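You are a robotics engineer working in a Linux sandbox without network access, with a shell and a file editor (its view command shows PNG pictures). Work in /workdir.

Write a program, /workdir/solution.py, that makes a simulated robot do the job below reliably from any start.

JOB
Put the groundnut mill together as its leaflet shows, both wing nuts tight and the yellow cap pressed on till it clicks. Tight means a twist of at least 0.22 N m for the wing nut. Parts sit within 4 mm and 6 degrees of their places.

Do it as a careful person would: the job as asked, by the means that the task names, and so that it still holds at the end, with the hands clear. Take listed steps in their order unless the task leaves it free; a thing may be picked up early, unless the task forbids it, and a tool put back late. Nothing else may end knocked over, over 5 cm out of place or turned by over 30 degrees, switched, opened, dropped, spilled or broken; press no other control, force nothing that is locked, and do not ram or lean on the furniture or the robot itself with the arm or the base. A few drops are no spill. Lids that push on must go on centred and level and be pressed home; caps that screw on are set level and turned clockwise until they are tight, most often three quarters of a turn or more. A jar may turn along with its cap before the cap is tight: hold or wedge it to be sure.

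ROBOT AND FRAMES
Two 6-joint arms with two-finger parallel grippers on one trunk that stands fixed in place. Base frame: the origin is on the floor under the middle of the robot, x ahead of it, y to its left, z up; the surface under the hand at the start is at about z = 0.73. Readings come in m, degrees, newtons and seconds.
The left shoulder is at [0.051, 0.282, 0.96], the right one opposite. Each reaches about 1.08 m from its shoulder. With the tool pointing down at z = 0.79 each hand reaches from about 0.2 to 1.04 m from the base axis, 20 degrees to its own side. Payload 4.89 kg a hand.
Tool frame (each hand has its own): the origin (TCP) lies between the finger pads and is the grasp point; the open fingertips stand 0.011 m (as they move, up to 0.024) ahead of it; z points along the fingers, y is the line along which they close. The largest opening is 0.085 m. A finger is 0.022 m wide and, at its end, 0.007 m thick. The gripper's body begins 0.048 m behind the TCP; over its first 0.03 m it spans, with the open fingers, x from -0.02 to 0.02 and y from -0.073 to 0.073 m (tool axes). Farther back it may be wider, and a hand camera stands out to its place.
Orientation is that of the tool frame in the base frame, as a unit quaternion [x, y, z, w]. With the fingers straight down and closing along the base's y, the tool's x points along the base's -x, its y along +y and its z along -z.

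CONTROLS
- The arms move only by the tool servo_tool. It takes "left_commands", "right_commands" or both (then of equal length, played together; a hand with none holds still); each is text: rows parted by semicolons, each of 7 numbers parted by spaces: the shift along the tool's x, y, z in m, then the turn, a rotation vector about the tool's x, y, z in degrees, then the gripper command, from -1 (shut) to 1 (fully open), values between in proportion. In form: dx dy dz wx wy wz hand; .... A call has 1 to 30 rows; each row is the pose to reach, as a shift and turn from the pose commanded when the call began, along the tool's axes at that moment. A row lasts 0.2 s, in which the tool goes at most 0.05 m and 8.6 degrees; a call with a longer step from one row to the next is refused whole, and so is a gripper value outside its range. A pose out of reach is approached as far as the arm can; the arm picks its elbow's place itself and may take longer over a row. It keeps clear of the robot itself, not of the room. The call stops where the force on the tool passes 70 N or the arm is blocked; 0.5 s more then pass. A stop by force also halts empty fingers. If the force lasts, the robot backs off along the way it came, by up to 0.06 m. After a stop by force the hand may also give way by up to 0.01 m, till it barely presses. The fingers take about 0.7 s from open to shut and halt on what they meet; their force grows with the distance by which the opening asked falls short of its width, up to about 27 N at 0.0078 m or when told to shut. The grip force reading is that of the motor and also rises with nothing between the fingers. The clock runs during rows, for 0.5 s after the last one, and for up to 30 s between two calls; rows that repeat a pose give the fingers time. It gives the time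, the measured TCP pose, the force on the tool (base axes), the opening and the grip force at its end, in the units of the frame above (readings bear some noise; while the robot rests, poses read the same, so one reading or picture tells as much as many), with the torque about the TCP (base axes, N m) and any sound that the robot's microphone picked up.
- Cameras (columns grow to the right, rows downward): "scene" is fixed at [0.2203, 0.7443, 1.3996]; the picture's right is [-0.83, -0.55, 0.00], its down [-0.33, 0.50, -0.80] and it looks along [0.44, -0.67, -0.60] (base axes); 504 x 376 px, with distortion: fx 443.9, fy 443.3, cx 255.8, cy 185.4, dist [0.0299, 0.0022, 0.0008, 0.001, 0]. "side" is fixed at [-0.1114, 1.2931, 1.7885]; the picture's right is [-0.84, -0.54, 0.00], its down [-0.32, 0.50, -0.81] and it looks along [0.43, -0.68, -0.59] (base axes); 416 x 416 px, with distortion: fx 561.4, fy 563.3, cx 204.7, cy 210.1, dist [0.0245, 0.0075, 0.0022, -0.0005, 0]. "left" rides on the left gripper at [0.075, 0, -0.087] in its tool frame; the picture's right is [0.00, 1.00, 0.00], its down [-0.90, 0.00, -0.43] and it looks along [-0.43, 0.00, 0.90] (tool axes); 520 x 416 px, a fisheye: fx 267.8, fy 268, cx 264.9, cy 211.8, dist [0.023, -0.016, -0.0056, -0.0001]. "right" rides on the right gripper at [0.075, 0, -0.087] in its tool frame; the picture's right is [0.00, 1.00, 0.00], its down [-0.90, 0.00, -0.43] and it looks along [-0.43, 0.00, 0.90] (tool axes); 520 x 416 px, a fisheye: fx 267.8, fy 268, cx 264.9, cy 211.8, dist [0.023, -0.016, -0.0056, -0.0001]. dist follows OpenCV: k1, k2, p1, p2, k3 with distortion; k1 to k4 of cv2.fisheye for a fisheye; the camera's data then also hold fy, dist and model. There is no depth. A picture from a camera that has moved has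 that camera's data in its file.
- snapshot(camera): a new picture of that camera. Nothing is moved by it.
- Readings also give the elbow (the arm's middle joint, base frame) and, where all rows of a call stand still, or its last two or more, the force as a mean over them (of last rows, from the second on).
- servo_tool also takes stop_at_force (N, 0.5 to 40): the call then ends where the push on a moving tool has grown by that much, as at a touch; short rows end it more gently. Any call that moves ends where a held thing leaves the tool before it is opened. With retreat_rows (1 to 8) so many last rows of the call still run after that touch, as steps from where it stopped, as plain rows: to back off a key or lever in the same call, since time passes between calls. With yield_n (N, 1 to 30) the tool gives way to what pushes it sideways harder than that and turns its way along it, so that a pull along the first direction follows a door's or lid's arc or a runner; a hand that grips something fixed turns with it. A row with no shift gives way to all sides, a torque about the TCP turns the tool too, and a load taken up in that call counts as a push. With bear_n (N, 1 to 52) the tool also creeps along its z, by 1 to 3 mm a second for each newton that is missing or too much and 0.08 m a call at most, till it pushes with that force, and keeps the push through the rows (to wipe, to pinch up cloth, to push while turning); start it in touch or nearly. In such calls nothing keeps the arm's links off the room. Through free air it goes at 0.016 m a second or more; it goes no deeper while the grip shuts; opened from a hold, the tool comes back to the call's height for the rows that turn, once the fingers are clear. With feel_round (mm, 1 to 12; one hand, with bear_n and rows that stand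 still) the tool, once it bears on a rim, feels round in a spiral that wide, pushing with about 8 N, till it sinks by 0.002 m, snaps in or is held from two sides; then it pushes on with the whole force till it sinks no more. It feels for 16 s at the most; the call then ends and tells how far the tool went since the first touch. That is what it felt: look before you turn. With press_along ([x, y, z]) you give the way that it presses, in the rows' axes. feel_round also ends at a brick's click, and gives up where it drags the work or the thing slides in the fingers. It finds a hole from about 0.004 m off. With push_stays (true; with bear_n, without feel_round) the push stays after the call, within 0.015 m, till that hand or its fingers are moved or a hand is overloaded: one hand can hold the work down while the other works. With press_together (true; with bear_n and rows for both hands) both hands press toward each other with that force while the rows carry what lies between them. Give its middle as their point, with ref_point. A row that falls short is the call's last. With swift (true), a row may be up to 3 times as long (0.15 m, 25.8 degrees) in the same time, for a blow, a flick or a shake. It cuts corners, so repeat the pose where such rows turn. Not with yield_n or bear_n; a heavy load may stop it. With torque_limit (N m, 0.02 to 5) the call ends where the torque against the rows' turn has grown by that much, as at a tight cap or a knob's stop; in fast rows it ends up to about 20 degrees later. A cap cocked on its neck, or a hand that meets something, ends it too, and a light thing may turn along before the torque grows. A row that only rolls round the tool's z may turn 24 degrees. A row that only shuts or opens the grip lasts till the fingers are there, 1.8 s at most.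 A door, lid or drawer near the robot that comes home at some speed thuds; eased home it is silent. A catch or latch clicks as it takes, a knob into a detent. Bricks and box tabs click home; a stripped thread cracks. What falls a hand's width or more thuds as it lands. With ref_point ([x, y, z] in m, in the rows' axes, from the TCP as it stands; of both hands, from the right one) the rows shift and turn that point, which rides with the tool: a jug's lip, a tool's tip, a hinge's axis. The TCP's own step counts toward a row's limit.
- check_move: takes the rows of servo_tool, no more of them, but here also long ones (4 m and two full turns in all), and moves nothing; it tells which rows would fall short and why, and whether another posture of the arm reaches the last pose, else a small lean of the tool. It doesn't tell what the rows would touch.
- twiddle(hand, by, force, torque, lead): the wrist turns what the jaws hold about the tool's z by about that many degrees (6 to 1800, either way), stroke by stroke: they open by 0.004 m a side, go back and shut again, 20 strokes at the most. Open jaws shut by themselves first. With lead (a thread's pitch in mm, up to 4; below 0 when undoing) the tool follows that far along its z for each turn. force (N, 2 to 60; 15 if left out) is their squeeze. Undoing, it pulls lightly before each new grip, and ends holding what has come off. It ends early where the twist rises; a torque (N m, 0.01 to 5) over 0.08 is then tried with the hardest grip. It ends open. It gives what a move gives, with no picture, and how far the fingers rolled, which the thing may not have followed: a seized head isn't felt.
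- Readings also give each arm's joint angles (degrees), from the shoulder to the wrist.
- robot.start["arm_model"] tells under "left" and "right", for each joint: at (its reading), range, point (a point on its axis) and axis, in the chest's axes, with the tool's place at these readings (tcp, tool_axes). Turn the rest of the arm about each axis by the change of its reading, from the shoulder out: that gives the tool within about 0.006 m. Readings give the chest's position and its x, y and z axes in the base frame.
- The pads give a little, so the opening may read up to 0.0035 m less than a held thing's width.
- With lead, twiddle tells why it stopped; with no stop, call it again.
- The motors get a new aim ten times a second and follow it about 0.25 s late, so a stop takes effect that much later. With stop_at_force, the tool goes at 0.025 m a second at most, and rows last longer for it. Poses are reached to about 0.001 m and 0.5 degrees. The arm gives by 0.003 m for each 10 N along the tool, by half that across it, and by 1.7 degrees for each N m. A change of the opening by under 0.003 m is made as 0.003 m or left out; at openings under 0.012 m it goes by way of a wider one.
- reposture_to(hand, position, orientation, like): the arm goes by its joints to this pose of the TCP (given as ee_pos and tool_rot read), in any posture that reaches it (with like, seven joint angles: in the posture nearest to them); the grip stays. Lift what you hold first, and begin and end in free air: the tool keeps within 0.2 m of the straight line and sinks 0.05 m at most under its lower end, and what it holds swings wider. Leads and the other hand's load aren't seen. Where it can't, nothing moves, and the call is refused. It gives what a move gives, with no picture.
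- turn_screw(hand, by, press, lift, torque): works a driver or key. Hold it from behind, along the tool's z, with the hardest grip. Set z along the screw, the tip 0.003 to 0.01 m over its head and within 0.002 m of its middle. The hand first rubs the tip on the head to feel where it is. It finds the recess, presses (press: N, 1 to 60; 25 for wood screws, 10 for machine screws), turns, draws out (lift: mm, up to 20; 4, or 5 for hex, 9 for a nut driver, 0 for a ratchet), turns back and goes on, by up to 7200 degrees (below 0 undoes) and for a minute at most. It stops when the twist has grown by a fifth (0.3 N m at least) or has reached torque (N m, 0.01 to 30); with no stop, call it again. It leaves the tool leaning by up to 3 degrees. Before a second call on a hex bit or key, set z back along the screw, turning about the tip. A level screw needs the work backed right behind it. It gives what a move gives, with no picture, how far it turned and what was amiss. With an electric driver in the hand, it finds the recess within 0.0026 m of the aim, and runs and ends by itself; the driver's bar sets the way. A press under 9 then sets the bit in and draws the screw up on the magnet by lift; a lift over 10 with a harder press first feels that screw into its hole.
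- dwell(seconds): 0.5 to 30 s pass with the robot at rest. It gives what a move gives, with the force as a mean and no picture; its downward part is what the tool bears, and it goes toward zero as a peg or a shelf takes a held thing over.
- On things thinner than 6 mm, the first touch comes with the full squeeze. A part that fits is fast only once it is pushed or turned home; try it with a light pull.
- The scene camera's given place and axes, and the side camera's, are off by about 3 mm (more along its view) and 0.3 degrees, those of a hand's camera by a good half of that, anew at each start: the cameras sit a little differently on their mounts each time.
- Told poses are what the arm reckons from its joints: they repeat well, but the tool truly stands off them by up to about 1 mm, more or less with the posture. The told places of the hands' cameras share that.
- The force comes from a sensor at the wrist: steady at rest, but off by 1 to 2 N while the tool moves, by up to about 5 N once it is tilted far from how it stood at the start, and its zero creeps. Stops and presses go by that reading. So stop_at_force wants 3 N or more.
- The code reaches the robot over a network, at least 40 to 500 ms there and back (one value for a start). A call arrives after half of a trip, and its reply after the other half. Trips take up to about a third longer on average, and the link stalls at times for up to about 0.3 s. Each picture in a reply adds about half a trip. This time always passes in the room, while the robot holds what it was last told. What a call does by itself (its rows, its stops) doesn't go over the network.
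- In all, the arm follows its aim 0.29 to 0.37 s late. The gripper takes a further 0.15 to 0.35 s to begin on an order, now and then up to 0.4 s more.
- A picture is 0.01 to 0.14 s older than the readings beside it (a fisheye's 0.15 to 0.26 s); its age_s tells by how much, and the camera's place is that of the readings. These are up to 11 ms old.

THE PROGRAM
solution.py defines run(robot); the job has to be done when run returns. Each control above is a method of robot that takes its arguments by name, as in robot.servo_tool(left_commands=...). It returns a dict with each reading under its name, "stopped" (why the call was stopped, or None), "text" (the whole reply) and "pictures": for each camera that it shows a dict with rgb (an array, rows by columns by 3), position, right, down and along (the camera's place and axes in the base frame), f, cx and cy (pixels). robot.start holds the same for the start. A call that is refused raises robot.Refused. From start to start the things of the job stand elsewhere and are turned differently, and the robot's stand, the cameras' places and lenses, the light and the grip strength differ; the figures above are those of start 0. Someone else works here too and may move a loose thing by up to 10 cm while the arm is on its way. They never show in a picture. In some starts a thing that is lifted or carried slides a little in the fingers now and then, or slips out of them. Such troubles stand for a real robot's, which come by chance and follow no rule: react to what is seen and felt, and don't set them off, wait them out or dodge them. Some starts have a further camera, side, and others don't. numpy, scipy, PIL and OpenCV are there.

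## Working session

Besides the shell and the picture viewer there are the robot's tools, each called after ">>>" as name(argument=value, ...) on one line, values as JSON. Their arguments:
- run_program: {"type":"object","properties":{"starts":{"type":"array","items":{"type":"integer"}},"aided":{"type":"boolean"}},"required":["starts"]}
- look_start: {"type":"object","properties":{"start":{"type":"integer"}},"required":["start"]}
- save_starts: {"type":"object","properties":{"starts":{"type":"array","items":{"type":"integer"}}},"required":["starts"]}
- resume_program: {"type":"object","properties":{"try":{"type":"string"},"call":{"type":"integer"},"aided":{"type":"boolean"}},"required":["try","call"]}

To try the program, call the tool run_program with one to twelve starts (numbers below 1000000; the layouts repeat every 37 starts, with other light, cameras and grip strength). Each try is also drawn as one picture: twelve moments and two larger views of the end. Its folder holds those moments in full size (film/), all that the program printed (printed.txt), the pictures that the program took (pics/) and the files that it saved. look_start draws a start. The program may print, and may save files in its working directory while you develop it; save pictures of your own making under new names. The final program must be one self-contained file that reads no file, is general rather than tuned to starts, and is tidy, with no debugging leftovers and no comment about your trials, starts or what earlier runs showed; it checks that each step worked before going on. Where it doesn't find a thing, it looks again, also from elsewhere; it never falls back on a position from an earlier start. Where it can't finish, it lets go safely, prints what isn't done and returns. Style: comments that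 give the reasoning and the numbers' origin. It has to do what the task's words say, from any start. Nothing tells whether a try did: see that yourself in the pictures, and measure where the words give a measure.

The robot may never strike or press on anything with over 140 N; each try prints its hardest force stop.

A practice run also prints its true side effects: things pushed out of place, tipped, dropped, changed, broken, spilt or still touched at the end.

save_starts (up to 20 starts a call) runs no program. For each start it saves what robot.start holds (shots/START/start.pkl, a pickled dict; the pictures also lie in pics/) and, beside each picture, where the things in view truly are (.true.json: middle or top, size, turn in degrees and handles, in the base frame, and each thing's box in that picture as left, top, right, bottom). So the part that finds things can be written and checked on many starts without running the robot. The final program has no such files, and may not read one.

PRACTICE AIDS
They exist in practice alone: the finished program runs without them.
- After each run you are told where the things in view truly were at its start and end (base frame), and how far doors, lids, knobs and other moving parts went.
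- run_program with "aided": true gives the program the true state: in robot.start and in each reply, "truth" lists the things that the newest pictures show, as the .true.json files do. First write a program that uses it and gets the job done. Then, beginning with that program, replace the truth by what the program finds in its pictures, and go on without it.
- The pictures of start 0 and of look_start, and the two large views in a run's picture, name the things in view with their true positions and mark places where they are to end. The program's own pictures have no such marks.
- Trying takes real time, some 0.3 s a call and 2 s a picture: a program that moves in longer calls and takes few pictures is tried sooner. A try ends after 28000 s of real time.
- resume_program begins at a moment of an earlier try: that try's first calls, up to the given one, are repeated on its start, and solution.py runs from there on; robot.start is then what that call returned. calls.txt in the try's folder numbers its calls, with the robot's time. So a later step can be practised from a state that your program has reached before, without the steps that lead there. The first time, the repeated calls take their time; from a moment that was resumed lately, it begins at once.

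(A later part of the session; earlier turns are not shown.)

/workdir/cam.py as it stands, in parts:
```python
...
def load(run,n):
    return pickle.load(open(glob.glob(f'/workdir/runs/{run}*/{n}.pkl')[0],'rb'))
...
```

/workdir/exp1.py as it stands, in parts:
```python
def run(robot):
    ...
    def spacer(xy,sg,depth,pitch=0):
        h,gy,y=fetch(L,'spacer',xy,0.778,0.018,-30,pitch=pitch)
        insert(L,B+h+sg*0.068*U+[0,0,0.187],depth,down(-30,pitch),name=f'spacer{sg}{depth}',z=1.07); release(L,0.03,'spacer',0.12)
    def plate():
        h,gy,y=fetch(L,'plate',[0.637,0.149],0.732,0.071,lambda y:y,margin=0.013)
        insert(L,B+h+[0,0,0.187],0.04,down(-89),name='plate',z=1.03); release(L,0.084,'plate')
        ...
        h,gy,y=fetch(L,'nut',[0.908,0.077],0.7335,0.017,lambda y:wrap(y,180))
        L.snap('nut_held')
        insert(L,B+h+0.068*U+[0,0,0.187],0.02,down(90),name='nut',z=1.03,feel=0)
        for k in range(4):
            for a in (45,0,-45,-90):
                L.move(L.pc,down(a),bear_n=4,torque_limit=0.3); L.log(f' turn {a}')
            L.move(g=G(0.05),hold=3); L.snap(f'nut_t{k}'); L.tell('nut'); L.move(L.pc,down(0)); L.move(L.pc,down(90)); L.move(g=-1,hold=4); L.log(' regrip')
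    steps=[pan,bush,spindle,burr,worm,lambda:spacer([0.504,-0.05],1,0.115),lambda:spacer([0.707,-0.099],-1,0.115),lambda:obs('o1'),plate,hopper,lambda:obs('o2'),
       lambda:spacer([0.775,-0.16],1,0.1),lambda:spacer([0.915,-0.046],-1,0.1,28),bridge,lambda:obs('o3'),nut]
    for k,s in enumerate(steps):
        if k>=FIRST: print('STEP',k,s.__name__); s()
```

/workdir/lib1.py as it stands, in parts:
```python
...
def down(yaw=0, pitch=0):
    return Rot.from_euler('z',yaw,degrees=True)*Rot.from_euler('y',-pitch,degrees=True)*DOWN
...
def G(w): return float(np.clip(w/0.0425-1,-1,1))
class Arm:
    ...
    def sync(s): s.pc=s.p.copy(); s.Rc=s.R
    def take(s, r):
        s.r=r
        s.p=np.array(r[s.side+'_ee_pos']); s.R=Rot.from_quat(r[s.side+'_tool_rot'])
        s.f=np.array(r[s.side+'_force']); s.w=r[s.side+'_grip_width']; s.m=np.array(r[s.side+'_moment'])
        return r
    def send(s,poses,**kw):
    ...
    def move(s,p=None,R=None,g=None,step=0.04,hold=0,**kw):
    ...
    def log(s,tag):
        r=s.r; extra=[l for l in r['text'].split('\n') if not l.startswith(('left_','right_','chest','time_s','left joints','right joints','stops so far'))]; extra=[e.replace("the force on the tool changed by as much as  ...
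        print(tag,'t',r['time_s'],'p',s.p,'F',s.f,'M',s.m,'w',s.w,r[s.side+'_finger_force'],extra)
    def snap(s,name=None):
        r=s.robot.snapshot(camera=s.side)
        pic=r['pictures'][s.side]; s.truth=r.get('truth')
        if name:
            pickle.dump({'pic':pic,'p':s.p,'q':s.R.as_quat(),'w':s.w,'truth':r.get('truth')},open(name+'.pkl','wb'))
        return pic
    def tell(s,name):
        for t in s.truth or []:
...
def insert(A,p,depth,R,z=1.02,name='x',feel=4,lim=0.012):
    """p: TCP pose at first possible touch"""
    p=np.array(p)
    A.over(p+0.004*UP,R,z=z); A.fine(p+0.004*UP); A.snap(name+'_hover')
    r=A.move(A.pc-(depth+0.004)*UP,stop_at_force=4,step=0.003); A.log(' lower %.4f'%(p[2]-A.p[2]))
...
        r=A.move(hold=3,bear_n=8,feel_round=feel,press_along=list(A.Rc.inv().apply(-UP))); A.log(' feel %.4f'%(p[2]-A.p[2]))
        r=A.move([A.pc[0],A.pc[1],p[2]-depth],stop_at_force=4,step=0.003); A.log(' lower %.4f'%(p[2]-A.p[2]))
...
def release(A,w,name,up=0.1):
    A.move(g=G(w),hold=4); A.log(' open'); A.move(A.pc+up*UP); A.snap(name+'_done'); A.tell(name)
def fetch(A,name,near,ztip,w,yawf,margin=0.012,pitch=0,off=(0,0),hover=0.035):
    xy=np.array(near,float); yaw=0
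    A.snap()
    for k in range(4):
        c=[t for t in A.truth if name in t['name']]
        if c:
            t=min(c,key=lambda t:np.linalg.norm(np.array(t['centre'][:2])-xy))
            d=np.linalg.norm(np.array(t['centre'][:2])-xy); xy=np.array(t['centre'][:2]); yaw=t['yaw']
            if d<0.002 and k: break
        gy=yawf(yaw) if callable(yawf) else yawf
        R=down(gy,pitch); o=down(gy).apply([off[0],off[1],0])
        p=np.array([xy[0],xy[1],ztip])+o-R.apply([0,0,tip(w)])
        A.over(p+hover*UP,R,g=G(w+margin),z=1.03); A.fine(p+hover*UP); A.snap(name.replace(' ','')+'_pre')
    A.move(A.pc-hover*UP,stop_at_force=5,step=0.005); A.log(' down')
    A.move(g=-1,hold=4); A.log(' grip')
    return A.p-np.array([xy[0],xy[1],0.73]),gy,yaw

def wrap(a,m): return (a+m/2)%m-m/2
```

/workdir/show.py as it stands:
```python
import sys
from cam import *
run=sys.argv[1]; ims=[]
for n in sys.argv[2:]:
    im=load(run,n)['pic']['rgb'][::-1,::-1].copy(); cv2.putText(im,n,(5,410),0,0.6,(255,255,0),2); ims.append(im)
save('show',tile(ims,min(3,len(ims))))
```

View /workdir/runs/015_start111/film.png

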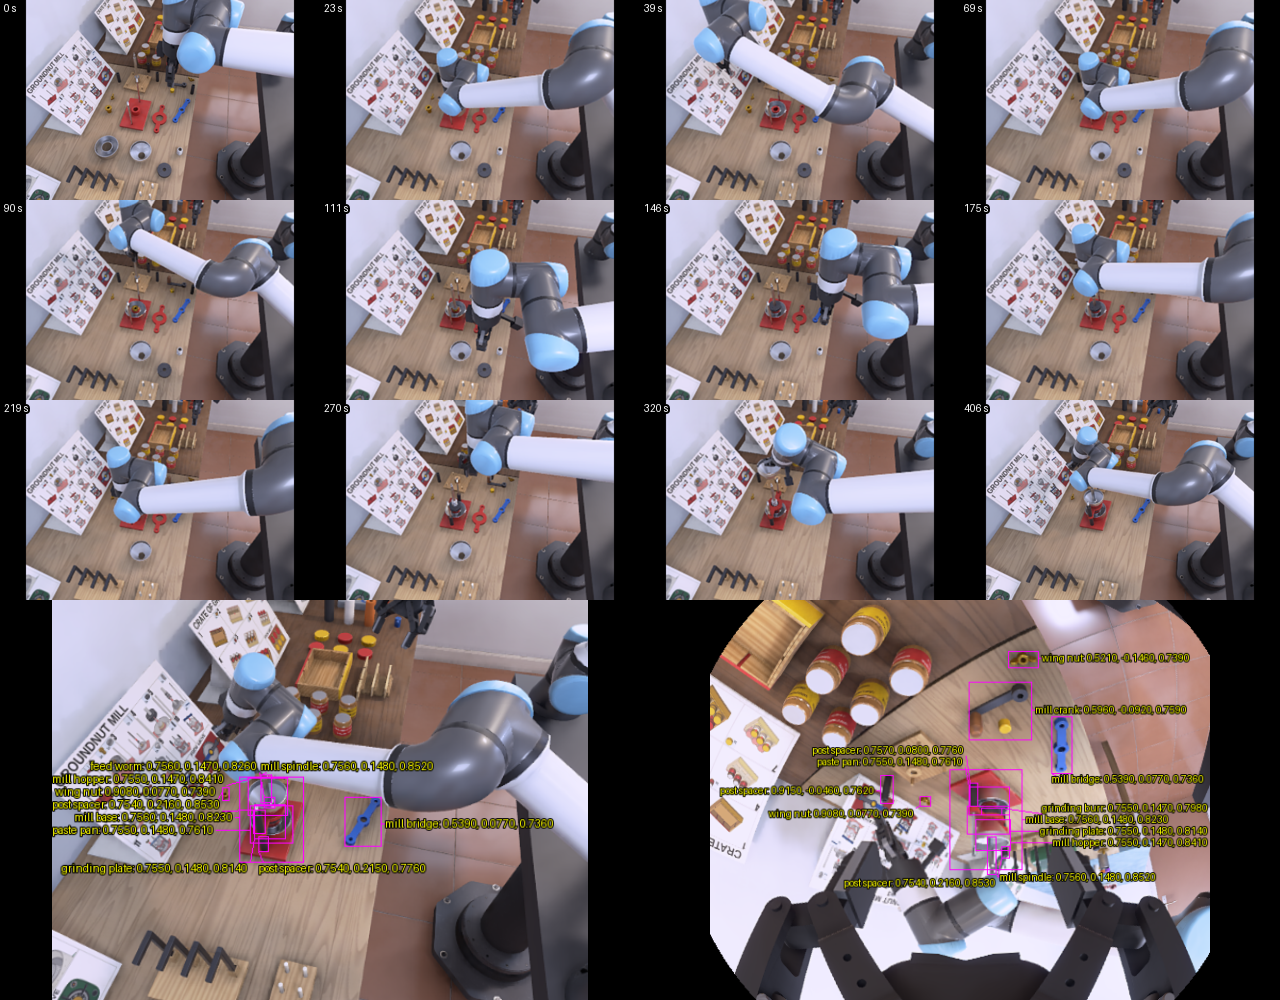

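```bash
cd /workdir; python3 - <<'E'
s=open('exp1.py').read()
s=s.replace("lambda:spacer([0.915,-0.046],-1,0.1,28)","spacer_r")
s=s.replace("    def plate():","""    def spacer_r():
        L.move([0.6,0.35,1.08])
        Rr.take(L.r)
        h,gy,y=fetch(Rr,'spacer',[0.915,-0.046],0.778,0.018,40,pitch=14)
        insert(Rr,B+h-0.068*U+[0,0,0.187],0.1,down(40,14),name='spacer_r',z=1.07); release(Rr,0.03,'spacer',0.12)
        Rr.move([0.55,-0.25,1.05],down(0))
    def plate():""")
open('exp1.py','w').write(s)
E
(cat lib1.py; echo FIRST=12; cat exp1.py) > solution.py
```

```text
(no output)
```

>>> resume_program(try="014_start111", call=216, aided=true)

```text
start 111: the program ran to its end; ended at 604 s after 101 calls; force stops 0; side effects: gm base is still touched; picture: runs/016_start111/film.png
truly, at the start (base frame, m): mill base middle [0.756, 0.148, 0.823], turned -89.0 degrees; paste pan middle [0.822, 0.354, 0.747], turned -29.0 degrees; spindle bush middle [0.891, 0.162, 0.748], turned 90.0 degrees; mill spindle middle [0.81, -0.058, 0.843], turned -95.0 degrees; grinding burr middle [0.559, 0.392, 0.737], turned -104.0 degrees; feed worm middle [0.512, 0.303, 0.75], turned -180.0 degrees; post spacer middle [0.504, -0.05, 0.762], turned -5.0 degrees; post spacer middle [0.775, -0.16, 0.762], turned -173.0 degrees; post spacer middle [0.915, -0.046, 0.762], turned -109.0 degrees; post spacer middle [0.707, -0.099, 0.762], turned 104.0 degrees; grinding plate middle [0.637, 0.149, 0.736], turned -89.0 degrees; mill hopper middle [0.668, 0.352, 0.76], turned -89.0 degrees; mill bridge middle [0.539, 0.077, 0.736], turned 72.0 degrees; mill crank middle [0.596, -0.092, 0.759], turned 1.0 degrees; wing nut middle [0.908, 0.077, 0.739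], turned -84.0 degrees; wing nut middle [0.521, -0.146, 0.739], turned 160.0 degrees
truly, at the end (base frame, m): mill base middle [0.756, 0.148, 0.823], turned -89.0 degrees; paste pan middle [0.755, 0.148, 0.761], turned -74.0 degrees; mill spindle middle [0.756, 0.147, 0.852], turned -96.0 degrees; grinding burr middle [0.756, 0.147, 0.798], turned -95.0 degrees; feed worm middle [0.756, 0.147, 0.826], turned -156.0 degrees; post spacer middle [0.754, 0.215, 0.776], turned 7.0 degrees; post spacer middle [0.754, 0.216, 0.853], turned -169.0 degrees; post spacer middle [0.757, 0.08, 0.853], turned -109.0 degrees; post spacer middle [0.757, 0.08, 0.776], turned 115.0 degrees; grinding plate middle [0.755, 0.148, 0.814], turned -89.0 degrees; mill hopper middle [0.755, 0.147, 0.841], turned -113.0 degrees; mill bridge middle [0.756, 0.148, 0.891], turned 91.0 degrees; mill crank middle [0.596, -0.092, 0.759], turned 1.0 degrees; wing nut middle [0.91, 0.083, 0.739], turned -82.0 degrees; wing nut middle [0.521, -0.146, 0.739], turned 160.0 degrees; spindle cap middle [0.61, -0.04, 0.739], turned 89.0 degrees
0.897]
STEP 14 <lambda>
STEP 15 nut
 down t 503.2 p [0.9079 0.0774 0.7709] F [-0.4  0.1  2.6] M [0.02 0.   0.02] w 0.0292 0.0 ['stopped in row 7 (left hand): F']
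 grip t 505.9 p [0.9079 0.0772 0.7711] F [-0.7  0.7  1.7] M [-0.14 -0.12  0.01] w 0.0 14.8 []
 lower 0.0175 t 521.2 p [0.7549 0.2166 0.9406] F [0.4 0.1 1. ] M [0.01 0.08 0.02] w 0.0 14.9 ['stopped in row 9 (left hand): F']
 turn 45 t 523.5 p [0.7551 0.2158 0.9405] F [ 0.5 -0.5  3. ] M [-0.14  0.03  0.01] w 0.0 14.8 []
 turn 0 t 525.7 p [0.7548 0.216  0.9405] F [-0.1 -0.8  3.9] M [-0.19 -0.04  0.01] w 0.0 11.0 []
 turn -45 t 528.0 p [0.7548 0.2157 0.9405] F [-0.4 -0.4  3.9] M [-0.03 -0.01  0.02] w 0.0 11.1 []
 turn -90 t 530.0 p [0.7549 0.2161 0.9405] F [0.2 0.  5.6] M [-0.06  0.13  0.03] w 0.0 11.0 []
 regrip t 542.4 p [0.7549 0.2158 0.9407] F [-0.9  0.3  2.6] M [-0.06  0.03  0.01] w 0.0 17.4 []
 turn 45 t 544.5 p [0.7548 0.2161 0.9407] F [-0.4 -0.6  2.8] M [0.02 0.03 0.01] w 0.0 16.7 []
 turn 0 t 546.5 p [0.7545 0.216  0.9407] F [-0.1 -0.4  5.8] M [0.04 0.06 0.02] w 0.0 11.3 []
 turn -45 t 548.6 p [0.7548 0.216  0.9407] F [ 0.2 -2.   3.6] M [-0.07  0.02  0.03] w 0.0 12.5 []
 turn -90 t 550.7 p [0.7546 0.216  0.9407] F [0.8 0.5 3.7] M [-0.06  0.08  0.02] w 0.0 10.6 []
 regrip t 562.7 p [0.7547 0.2159 0.9408] F [-0.4  0.2  3.1] M [0.   0.09 0.01] w 0.0 10.9 []
 turn 45 t 563.8 p [0.7547 0.2158 0.9408] F [0.7 1.  1.3] M [-0.09  0.13  0.02] w 0.0 15.4 ['stopped in row 2 (left hand): the held thing left the tool; the commanded pose is now the measured one']
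 turn 0 t 566.9 p [0.7546 0.2154 0.9408] F [-0.3  1.   5.2] M [-0.12  0.1   0.01] w 0.0 11.1 []
 turn -45 t 568.9 p [0.7544 0.2154 0.9408] F [0.4 0.7 5.9] M [-0.08  0.15  0.03] w 0.0 11.3 []
 turn -90 t 571.0 p [0.7547 0.2156 0.9408] F [ 0.6 -0.6  2.7] M [-0.2   0.02  0.01] w 0.0 15.0 []
 regrip t 583.0 p [0.7545 0.2154 0.9407] F [0.1 0.3 3.5] M [-0.04  0.13  0.  ] w 0.0 11.0 []
 turn 45 t 584.3 p [0.7546 0.2154 0.9407] F [0.3 1.3 1.1] M [-0.12  0.06  0.01] w 0.0 16.6 ['stopped in row 3 (left hand): the held thing left the tool; the commanded pose is now the measured one']
 turn 0 t 587.4 p [0.7546 0.2146 0.9405] F [ 0.2 -1.   2.9] M [0.12 0.13 0.02] w 0.0 17.0 []
 turn -45 t 589.4 p [0.7547 0.2152 0.9406] F [-1.   0.   5.5] M [-0.03  0.07  0.01] w 0.0 11.1 []
 turn -90 t 591.5 p [0.7546 0.215  0.9406] F [-0.2  0.7  4.7] M [ 0.05 -0.05  0.  ] w 0.0 16.6 []
 regrip t 603.5 p [0.755  0.2148 0.9407] F [ 0.1 -0.4  2.6] M [0.02 0.14 0.01] w 0.0 17.2 []
```

```bash
cd /workdir; ls runs | tail -1; grep -v -e ' down' runs/016*/printed.txt | head -24 | cut -c1-200; tail -1 runs/016*/calls.txt
```

```text
016_start111
STEP 12 spacer_r
 grip t 415.2 p [ 0.9102 -0.0498  0.8007] F [0.7 1.  0.6] M [-0.16  0.08  0.02] w 0.018 21.2 []
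 lower 0.0963 t 431.8 p [0.7519 0.0761 0.8914] F [-0.1  1.1  1.5] M [-0.11 -0.01  0.01] w 0.018 20.5 ['stopped in row 5 (right hand): F']
 open t 434.1 p [0.7519 0.0761 0.8914] F [0.  0.7 0.7] M [-0.11  0.02  0.02] w 0.0301 0.0 []
    true post spacer [0.754, 0.215, 0.776] 7.0 0 [0.744, 0.808]
    true post spacer [0.754, 0.216, 0.853] -169.0 0 [0.82, 0.885]
    true post spacer [0.757, 0.08, 0.853] -109.0 0 [0.82, 0.885]
    true post spacer [0.757, 0.08, 0.776] 115.0 0 [0.744, 0.808]
STEP 13 bridge
 grip t 454.2 p [0.5385 0.0765 0.7546] F [0.5 1.1 0.6] M [-0.13  0.04  0.03] w 0.0317 20.6 []
 lower 0.0494 t 470.0 p [0.7553 0.1474 0.9282] F [ 0.2 -0.1 -1.6] M [-0.06 -0.04  0.03] w 0.0317 20.7 ['stopped in row 21 (left hand): F']
 feel 0.0681 t 477.0 p [0.7565 0.1472 0.9095] F [-0.7  0.5  1.3] M [0.01 0.04 0.01] w 0.0317 20.3 ['the left tool went since the first touch: [0.0013, -0.0001, -0.0002]', 'stopped in row 4 (left hand)
 lower 0.0681 t 478.4 p [0.7563 0.1473 0.9095] F [-0.4  0.4  1.5] M [-0.01 -0.01  0.02] w 0.0317 21.1 ['stopped in row 3 (left hand): F']
 open t 480.7 p [0.757  0.1473 0.9096] F [0.1 0.7 0.2] M [-0.09  0.02  0.03] w 0.0452 0.2 []
    true mill bridge [0.756, 0.148, 0.891] 91.0 0 [0.885, 0.897]
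STEP 14 <lambda>
STEP 15 nut
 grip t 505.9 p [0.9079 0.0772 0.7711] F [-0.7  0.7  1.7] M [-0.14 -0.12  0.01] w 0.0 14.8 []
 lower 0.0175 t 521.2 p [0.7549 0.2166 0.9406] F [0.4 0.1 1. ] M [0.01 0.08 0.02] w 0.0 14.9 ['stopped in row 9 (left hand): F']
 turn 45 t 523.5 p [0.7551 0.2158 0.9405] F [ 0.5 -0.5  3. ] M [-0.14  0.03  0.01] w 0.0 14.8 []
 turn 0 t 525.7 p [0.7548 0.216  0.9405] F [-0.1 -0.8  3.9] M [-0.19 -0.04  0.01] w 0.0 11.0 []
 turn -45 t 528.0 p [0.7548 0.2157 0.9405] F [-0.4 -0.4  3.9] M [-0.03 -0.01  0.02] w 0.0 11.1 []
 turn -90 t 530.0 p [0.7549 0.2161 0.9405] F [0.2 0.  5.6] M [-0.06  0.13  0.03] w 0.0 11.0 []
 regrip t 542.4 p [0.7549 0.2158 0.9407] F [-0.9  0.3  2.6] M [-0.06  0.03  0.01] w 0.0 17.4 []
317 603.5 s servo_tool
```

```bash
cd /workdir; awk '$2>478 && $2<504' runs/016*/calls.txt | tr '\n' ';'; sed -i 's/if d<0.002 and k: break/if d<0.002 and k and seen: break\n            seen=True/; s/xy=np.array(near,float); yaw=0/xy=np.array(near,float); yaw=0; seen=False/' lib1.py; sed -i 's/for k in range(4):\n            for a/X/' exp1.py; (cat lib1.py; echo FIRST=15; cat exp1.py) > solution.py
```

```text
256 478.4 s servo_tool;257 480.7 s servo_tool;258 482.2 s servo_tool;259 482.4 s snapshot;260 485.1 s servo_tool;261 485.4 s snapshot;262 487.9 s servo_tool;263 488.1 s snapshot;264 489.3 s servo_tool;265 493.4 s servo_tool;266 495.7 s servo_tool;267 497.4 s servo_tool;268 499.0 s servo_tool;269 500.7 s servo_tool;270 500.9 s snapshot;271 503.2 s servo_tool;
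```

```bash
cd /workdir; cat > exp2.py <<'E'
def run(robot):
    L=Arm(robot,'left'); Rr=Arm(robot,'right')
    B=np.array([0.7557,0.148,0.73]); U=np.array([np.cos(np.radians(91)),np.sin(np.radians(91)),0])
    def turn(a0,a1,**kw):
        n=int(np.ceil(abs(a1-a0)/22))
        r=L.send([(L.pc,down(a0+(a1-a0)*k/n),L.g) for k in range(1,n+1)],**kw)
        if r['stopped']: L.sync()
        return r
    h,gy,y=fetch(L,'nut',[0.908,0.077],0.7335,0.017,lambda y:wrap(y,180))
    L.snap('nut_held')
    insert(L,B+h+0.068*U+[0,0,0.187],0.02,down(90),name='nut',z=1.03,feel=0)
    L.snap('nut_on')
    for k in range(8):
        r=turn(90,-90,bear_n=4,torque_limit=0.3); L.log(f' turn {k}')
        L.move(g=G(0.048),hold=3)
        if k%3==0: L.snap(f'nut_t{k}'); L.tell('nut')
        if r['stopped']: break
        turn(-90,90); L.move(g=-1,hold=3)
    L.log('end')
E
(cat lib1.py; cat exp2.py) > solution.py
```

```text
(no output)
```

>>> resume_program(try="016_start111", call=262, aided=true)

```text
start 111: the program ran to its end; ended at 536 s after 27 calls; force stops 0; side effects: none; picture: runs/017_start111/film.png
truly, at the start (base frame, m): mill base middle [0.756, 0.148, 0.823], turned -89.0 degrees; paste pan middle [0.822, 0.354, 0.747], turned -29.0 degrees; spindle bush middle [0.891, 0.162, 0.748], turned 90.0 degrees; mill spindle middle [0.81, -0.058, 0.843], turned -95.0 degrees; grinding burr middle [0.559, 0.392, 0.737], turned -104.0 degrees; feed worm middle [0.512, 0.303, 0.75], turned -180.0 degrees; post spacer middle [0.504, -0.05, 0.762], turned -5.0 degrees; post spacer middle [0.775, -0.16, 0.762], turned -173.0 degrees; post spacer middle [0.915, -0.046, 0.762], turned -109.0 degrees; post spacer middle [0.707, -0.099, 0.762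], turned 104.0 degrees; grinding plate middle [0.637, 0.149, 0.736], turned -89.0 degrees; mill hopper middle [0.668, 0.352, 0.76], turned -89.0 degrees; mill bridge middle [0.539, 0.077, 0.736], turned 72.0 degrees; mill crank middle [0.596, -0.092, 0.759], turned 1.0 degrees; wing nut middle [0.908, 0.077, 0.739], turned -84.0 degrees; wing nut middle [0.521, -0.146, 0.739], turned 160.0 degrees
truly, at the end (base frame, m): mill base middle [0.756, 0.148, 0.823], turned -89.0 degrees; paste pan middle [0.755, 0.148, 0.761], turned -74.0 degrees; mill spindle middle [0.756, 0.147, 0.852], turned -96.0 degrees; grinding burr middle [0.756, 0.147, 0.798], turned -95.0 degrees; feed worm middle [0.756, 0.147, 0.826], turned -157.0 degrees; post spacer middle [0.754, 0.215, 0.776], turned 7.0 degrees; post spacer middle [0.754, 0.216, 0.853], turned -169.0 degrees; post spacer middle [0.757, 0.08, 0.853], turned -109.0 degrees; post spacer middle [0.757, 0.08, 0.776], turned 115.0 degrees; grinding plate middle [0.755, 0.148, 0.814], turned -89.0 degrees; mill hopper middle [0.755, 0.147, 0.841], turned -113.0 degrees; mill bridge middle [0.756, 0.148, 0.891], turned 91.0 degrees; mill crank middle [0.596, -0.092, 0.759], turned 1.0 degrees; wing nut middle [0.913, 0.086, 0.739], turned -83.0 degrees; wing nut middle [0.521, -0.146, 0.739], turned 160.0 degrees; spindle cap middle [0.61, -0.04, 0.739], turned 89.0 degrees
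 down t 503.2 p [0.9077 0.0769 0.7712] F [-0.6  0.4  3.1] M [-0.04 -0.03  0.02] w 0.0295 0.1 ['stopped in row 7 (left hand): F']
 grip t 505.7 p [0.9077 0.0769 0.7715] F [0.2 0.3 1.6] M [-0.05  0.03  0.01] w 0.0 16.7 []
 lower 0.0179 t 521.1 p [0.7541 0.216  0.9406] F [0.6 0.  2. ] M [0.03 0.09 0.03] w 0.0 16.7 ['stopped in row 9 (left hand): F']
 turn 0 t 524.1 p [0.7539 0.2156 0.9406] F [0.3 0.  4.2] M [ 0.01 -0.02  0.04] w 0.0 16.6 []
 turn 1 t 533.2 p [0.7539 0.2154 0.9408] F [0.3 0.3 1. ] M [-0.01  0.12  0.04] w 0.0 14.2 ['stopped in row 3 (left hand): the held thing left the tool; the commanded pose is now the measured one']
end t 535.5 p [0.754  0.2152 0.9409] F [0.3 0.3 0.4] M [-0.05  0.06  0.  ] w 0.0484 0.1 []
```

```bash
cd /workdir; python3 show.py 017 nut_pre nut_held nut_on; python3 -c "
from cam import *
from scipy.spatial.transform import Rotation as R
d=load('017','nut_pre'); print(d['q'],d['p'],[t for t in d['truth'] if 'nut' in t['name']])"
```

```text
[0.28606151 0.95820604 0.00300065 0.00100022] [0.9075 0.0769 0.7928] [{'name': 'wing nut', 'centre': [0.908, 0.077, 0.739], 'size': [0.04, 0.017, 0.018], 'yaw': -84.0, 'tilt': 0, 'foot_top_z': [0.73, 0.748]}, {'name': 'wing nut', 'centre': [0.521, -0.146, 0.739], 'size': [0.04, 0.017, 0.018], 'yaw': 160.0, 'tilt': 0, 'foot_top_z': [0.73, 0.748]}]
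```

View /workdir/v/show.png

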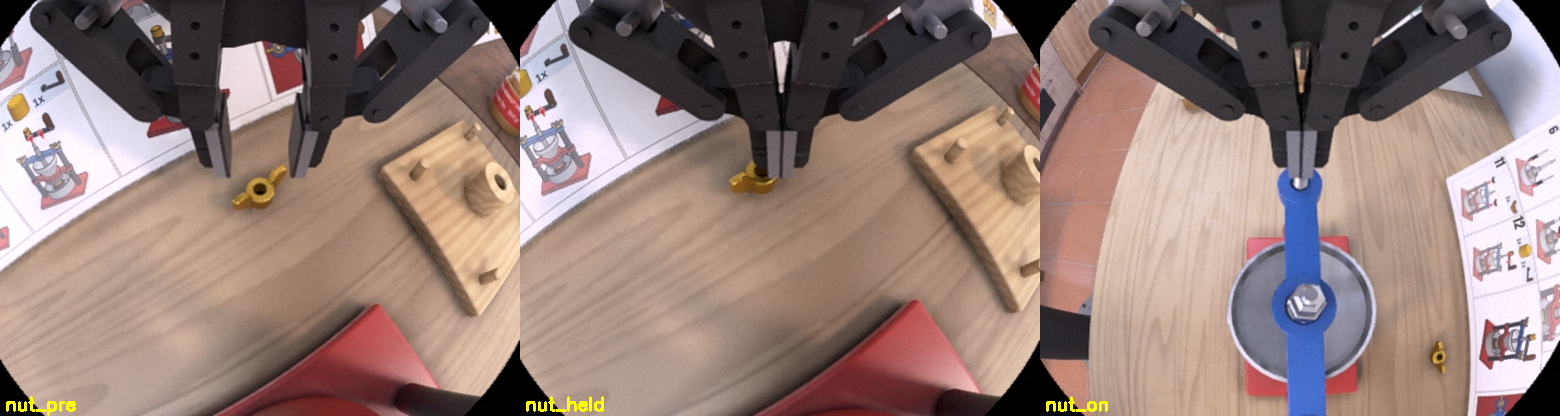

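```bash
cd /workdir; sed -i "s/fetch(L,'nut',\[0.908,0.077\]/fetch(L,'nut',[0.521,-0.146]/" exp2.py; sed -i "s/    h,gy,y=fetch(L,'nut'/    Rr.move([0.5,-0.5,1.05]); L.move([0.6,0.0,1.05]); h,gy,y=fetch(L,'nut'/" exp2.py; (cat lib1.py; cat exp2.py) > solution.py
```

```text
(no output)
```

>>> resume_program(try="016_start111", call=262, aided=true)

```text
start 111: the program ran to its end; ended at 607 s after 56 calls; force stops 0; side effects: gm nut1 is still touched; picture: runs/018_start111/film.png
truly, at the start (base frame, m): mill base middle [0.756, 0.148, 0.823], turned -89.0 degrees; paste pan middle [0.822, 0.354, 0.747], turned -29.0 degrees; spindle bush middle [0.891, 0.162, 0.748], turned 90.0 degrees; mill spindle middle [0.81, -0.058, 0.843], turned -95.0 degrees; grinding burr middle [0.559, 0.392, 0.737], turned -104.0 degrees; feed worm middle [0.512, 0.303, 0.75], turned -180.0 degrees; post spacer middle [0.504, -0.05, 0.762], turned -5.0 degrees; post spacer middle [0.775, -0.16, 0.762], turned -173.0 degrees; post spacer middle [0.915, -0.046, 0.762], turned -109.0 degrees; post spacer middle [0.707, -0.099, 0.762], turned 104.0 degrees; grinding plate middle [0.637, 0.149, 0.736], turned -89.0 degrees; mill hopper middle [0.668, 0.352, 0.76], turned -89.0 degrees; mill bridge middle [0.539, 0.077, 0.736], turned 72.0 degrees; mill crank middle [0.596, -0.092, 0.759], turned 1.0 degrees; wing nut middle [0.908, 0.077, 0.739], turned -84.0 degrees; wing nut middle [0.521, -0.146, 0.739], turned 160.0 degrees
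truly, at the end (base frame, m): mill base middle [0.756, 0.148, 0.823], turned -89.0 degrees; paste pan middle [0.755, 0.148, 0.761], turned -74.0 degrees; mill spindle middle [0.756, 0.147, 0.852], turned -96.0 degrees; grinding burr middle [0.756, 0.147, 0.798], turned -95.0 degrees; post spacer middle [0.754, 0.215, 0.776], turned 7.0 degrees; post spacer middle [0.754, 0.216, 0.853], turned -169.0 degrees; post spacer middle [0.757, 0.08, 0.853], turned -109.0 degrees; post spacer middle [0.757, 0.08, 0.776], turned 115.0 degrees; grinding plate middle [0.755, 0.148, 0.814], turned -89.0 degrees; mill hopper middle [0.755, 0.147, 0.841], turned -113.0 degrees; mill bridge middle [0.755, 0.148, 0.891], turned 91.0 degrees; mill crank middle [0.596, -0.092, 0.759], turned 1.0 degrees; wing nut middle [0.908, 0.077, 0.739], turned -84.0 degrees; wing nut middle [0.754, 0.216, 0.908], turned -89.0 degrees; spindle cap middle [0.61, -0.04, 0.739], turned 89.0 degrees; short divider middle [0.553, -0.485, 0.756], turned -90.0 degrees
 down t 506.1 p [ 0.5212 -0.1466  0.7579] F [-0.2  0.8  1. ] M [-0.1  -0.02  0.02] w 0.0292 0.0 []
 grip t 508.6 p [ 0.5212 -0.1466  0.7579] F [0.  0.7 1.4] M [-0.08  0.    0.01] w 0.0164 20.6 []
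 lower 0.0124 t 524.1 p [0.7542 0.2156 0.9325] F [0.6 1.1 1. ] M [-0.07  0.05  0.01] w 0.0164 20.7 ['stopped in row 8 (left hand): F']
 turn 0 t 527.0 p [0.7541 0.2159 0.9319] F [0.2 0.2 3.7] M [0.   0.   0.05] w 0.0164 20.7 []
    true wing nut [0.754, 0.216, 0.913] 90.0 0 [0.904, 0.922]
 turn 1 t 537.5 p [0.754  0.2158 0.9302] F [-1.   3.8  3.1] M [-0.12  0.04  0.06] w 0.0164 21.6 []
 turn 2 t 547.4 p [0.7541 0.2156 0.9281] F [0.1 0.6 3.7] M [-0.01  0.01  0.05] w 0.0164 21.0 []
 turn 3 t 557.3 p [0.754  0.2164 0.9264] F [-0.5  3.   2.4] M [-0.03  0.12  0.04] w 0.0164 21.0 []
    true wing nut [0.754, 0.216, 0.911] -91.0 0 [0.902, 0.92]
 turn 4 t 567.5 p [0.754  0.2164 0.9247] F [-1.5  2.9  5.5] M [0.01 0.11 0.05] w 0.0164 20.8 []
 turn 5 t 578.0 p [0.7541 0.216  0.9222] F [-0.7  3.1  2.4] M [-0.06  0.1   0.05] w 0.0164 21.2 []
 turn 6 t 588.5 p [0.754  0.2162 0.9208] F [-0.7  2.6  3.1] M [0.   0.08 0.22] w 0.0164 20.7 []
    true wing nut [0.754, 0.216, 0.909] 90.0 0 [0.9, 0.918]
 turn 7 t 598.8 p [0.7541 0.2164 0.921 ] F [-1.   3.3  4.3] M [-0.04  0.03  0.19] w 0.0164 21.1 []
end t 606.6 p [0.7542 0.2153 0.9217] F [-1.2  0.3  4.7] M [0.02 0.07 0.01] w 0.0164 20.9 []
```

```bash
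cd /workdir; ls; wc -l *.py; cat lib1.py
```

```text
cam.py
exp1.py
exp2.py
lib0.py
lib1.py
pics
runs
shots
show.py
solution.py
start0
tools_truth.py
v
   52 cam.py
   54 exp1.py
   19 exp2.py
   34 lib0.py
  110 lib1.py
    6 show.py
  129 solution.py
    7 tools_truth.py
  411 total
import numpy as np, cv2, pickle
from scipy.spatial.transform import Rotation as Rot
np.set_printoptions(precision=4,suppress=True,linewidth=200)
DOWN = Rot.from_quat([0,1,0,0]); UP=np.array([0,0,1.])
CAM=np.array([0.075,0,-0.087]); ALONG=np.array([-0.43,0,0.903])
def down(yaw=0, pitch=0):
    return Rot.from_euler('z',yaw,degrees=True)*Rot.from_euler('y',-pitch,degrees=True)*DOWN
def tip(w): return 0.0107+np.sqrt(0.0575**2-(w/2-0.0057)**2)-0.044
def G(w): return float(np.clip(w/0.0425-1,-1,1))
class Arm:
    def __init__(s, robot, side):
        s.robot=robot; s.side=side; s.take(robot.start); s.sync()
        s.g=-1 if robot.start[side+'_finger_force']>5 else G(s.w)
    def sync(s): s.pc=s.p.copy(); s.Rc=s.R
    def take(s, r):
        s.r=r
        s.p=np.array(r[s.side+'_ee_pos']); s.R=Rot.from_quat(r[s.side+'_tool_rot'])
        s.f=np.array(r[s.side+'_force']); s.w=r[s.side+'_grip_width']; s.m=np.array(r[s.side+'_moment'])
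        return r
    def send(s,poses,**kw):
        rows=[list(s.Rc.inv().apply(p-s.pc))+list((s.Rc.inv()*R).as_rotvec(degrees=True))+[g] for p,R,g in poses]
        txt='; '.join(' '.join('%.5f'%v for v in r) for r in rows)
        r=s.take(s.robot.servo_tool(**{s.side+'_commands':txt},**kw))
        s.pc,s.Rc=np.array(poses[-1][0],float),poses[-1][1]
        if r['stopped'] and 'as much as was asked' not in r['stopped'] and 'torque' not in r['stopped'] and 'bear_n' not in kw:
            s.log('ABORT'); raise SystemExit
        if 'bear_n' in kw or 'yield_n' in kw: s.pc=s.p.copy()
        elif r['stopped']: s.pc[2]=s.p[2] if 'stop_at_force' in kw else s.pc[2]
        if np.linalg.norm(s.pc-s.p)>0.006 or (s.Rc.inv()*s.R).magnitude()>0.03: s.sync()
        return r
    def move(s,p=None,R=None,g=None,step=0.04,hold=0,**kw):
        p=s.pc.copy() if p is None else np.array(p,float); R=s.Rc if R is None else R
        if g is not None: s.g=g
        w=(s.Rc.inv()*R).as_rotvec()
        n=max(1,int(np.ceil(max(np.linalg.norm(p-s.pc)/step,np.degrees(np.linalg.norm(w))/8))))
        poses=[(s.pc+(p-s.pc)*k/n,s.Rc*Rot.from_rotvec(w*k/n),s.g) for k in range(1,n+1)]
        poses+=[poses[-1]]*hold
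        for i in range(0,len(poses),30):
            r=s.send(poses[i:i+30],**kw)
            if r['stopped']: break
        return r
    def fine(s,p,R=None):
        p=np.array(p,float); R=s.Rc if R is None else R
        back=np.array([0,0.0015,0.003]); c=p.copy()
        for k in range(3):
            s.send([(c+back,R,s.g)]*2+[(c,R,s.g)]*2)
            e=p-s.p
            if np.hypot(*e[:2])<0.0002: break
            c=c+e
    def over(s,p,R,z=1.02,g=None):
        if s.pc[2]<z: s.move([s.pc[0],s.pc[1],z])
        s.move([p[0],p[1],max(z,p[2])],R,g=g); s.move(p)
    def log(s,tag):
        r=s.r; extra=[l for l in r['text'].split('\n') if not l.startswith(('left_','right_','chest','time_s','left joints','right joints','stops so far'))]; extra=[e.replace("the force on the tool changed by as much as was asked; the commanded pose now lies on the row's line, as far along as the tool got","F") for e in extra]
        print(tag,'t',r['time_s'],'p',s.p,'F',s.f,'M',s.m,'w',s.w,r[s.side+'_finger_force'],extra)
    def snap(s,name=None):
        r=s.robot.snapshot(camera=s.side)
        pic=r['pictures'][s.side]; s.truth=r.get('truth')
        if name:
            pickle.dump({'pic':pic,'p':s.p,'q':s.R.as_quat(),'w':s.w,'truth':r.get('truth')},open(name+'.pkl','wb'))
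        return pic
    def tell(s,name):
        for t in s.truth or []:
            if name in t['name'] and np.hypot(t['centre'][0]-.756,t['centre'][1]-.148)<.1: print('    true',t['name'],t['centre'],t['yaw'],t['tilt'],t['foot_top_z'])
def aim(target,dist,R):
    return np.array(target)-R.apply(ALONG)*dist-R.apply(CAM)
def pick(A,xy,ztip,w,yaw,margin=0.012,pitch=0,z=1.02):
    R=down(yaw,pitch); p=np.array([xy[0],xy[1],ztip])-R.apply([0,0,tip(w)])
    A.over(p+0.04*UP,R,g=G(w+margin),z=z); A.fine(p+0.04*UP)
    A.move(A.pc-0.04*UP,stop_at_force=5,step=0.005); A.log(' down')
    A.move(g=-1,hold=4); A.log(' grip')
    return A.p-np.array([xy[0],xy[1],0.73])
def insert(A,p,depth,R,z=1.02,name='x',feel=4,lim=0.012):
    """p: TCP pose at first possible touch"""
    p=np.array(p)
    A.over(p+0.004*UP,R,z=z); A.fine(p+0.004*UP); A.snap(name+'_hover')
    r=A.move(A.pc-(depth+0.004)*UP,stop_at_force=4,step=0.003); A.log(' lower %.4f'%(p[2]-A.p[2]))
    if r['stopped'] and p[2]-A.p[2]<min(lim,depth-0.004) and feel:
        r=A.move(hold=3,bear_n=8,feel_round=feel,press_along=list(A.Rc.inv().apply(-UP))); A.log(' feel %.4f'%(p[2]-A.p[2]))
        r=A.move([A.pc[0],A.pc[1],p[2]-depth],stop_at_force=4,step=0.003); A.log(' lower %.4f'%(p[2]-A.p[2]))
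def where(A,name,near,yaw=0,z=0.9):
    xy=np.array(near,float)
    for k in range(3):
        A.over([xy[0],xy[1],z],down(yaw)); A.snap()
        c=[t for t in A.truth if name in t['name']]
        t=min(c,key=lambda t:np.linalg.norm(np.array(t['centre'][:2])-xy))
        d=np.linalg.norm(np.array(t['centre'][:2])-xy); xy=np.array(t['centre'][:2])
        if d<0.01: break
    return xy,t['yaw']
def release(A,w,name,up=0.1):
    A.move(g=G(w),hold=4); A.log(' open'); A.move(A.pc+up*UP); A.snap(name+'_done'); A.tell(name)
def fetch(A,name,near,ztip,w,yawf,margin=0.012,pitch=0,off=(0,0),hover=0.035):
    xy=np.array(near,float); yaw=0; seen=False
    A.snap()
    for k in range(4):
        c=[t for t in A.truth if name in t['name']]
        if c:
            t=min(c,key=lambda t:np.linalg.norm(np.array(t['centre'][:2])-xy))
            d=np.linalg.norm(np.array(t['centre'][:2])-xy); xy=np.array(t['centre'][:2]); yaw=t['yaw']
            if d<0.002 and k and seen: break
            seen=True
        gy=yawf(yaw) if callable(yawf) else yawf
        R=down(gy,pitch); o=down(gy).apply([off[0],off[1],0])
        p=np.array([xy[0],xy[1],ztip])+o-R.apply([0,0,tip(w)])
        A.over(p+hover*UP,R,g=G(w+margin),z=1.03); A.fine(p+hover*UP); A.snap(name.replace(' ','')+'_pre')
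    A.move(A.pc-hover*UP,stop_at_force=5,step=0.005); A.log(' down')
    A.move(g=-1,hold=4); A.log(' grip')
    return A.p-np.array([xy[0],xy[1],0.73]),gy,yaw

def wrap(a,m): return (a+m/2)%m-m/2
```

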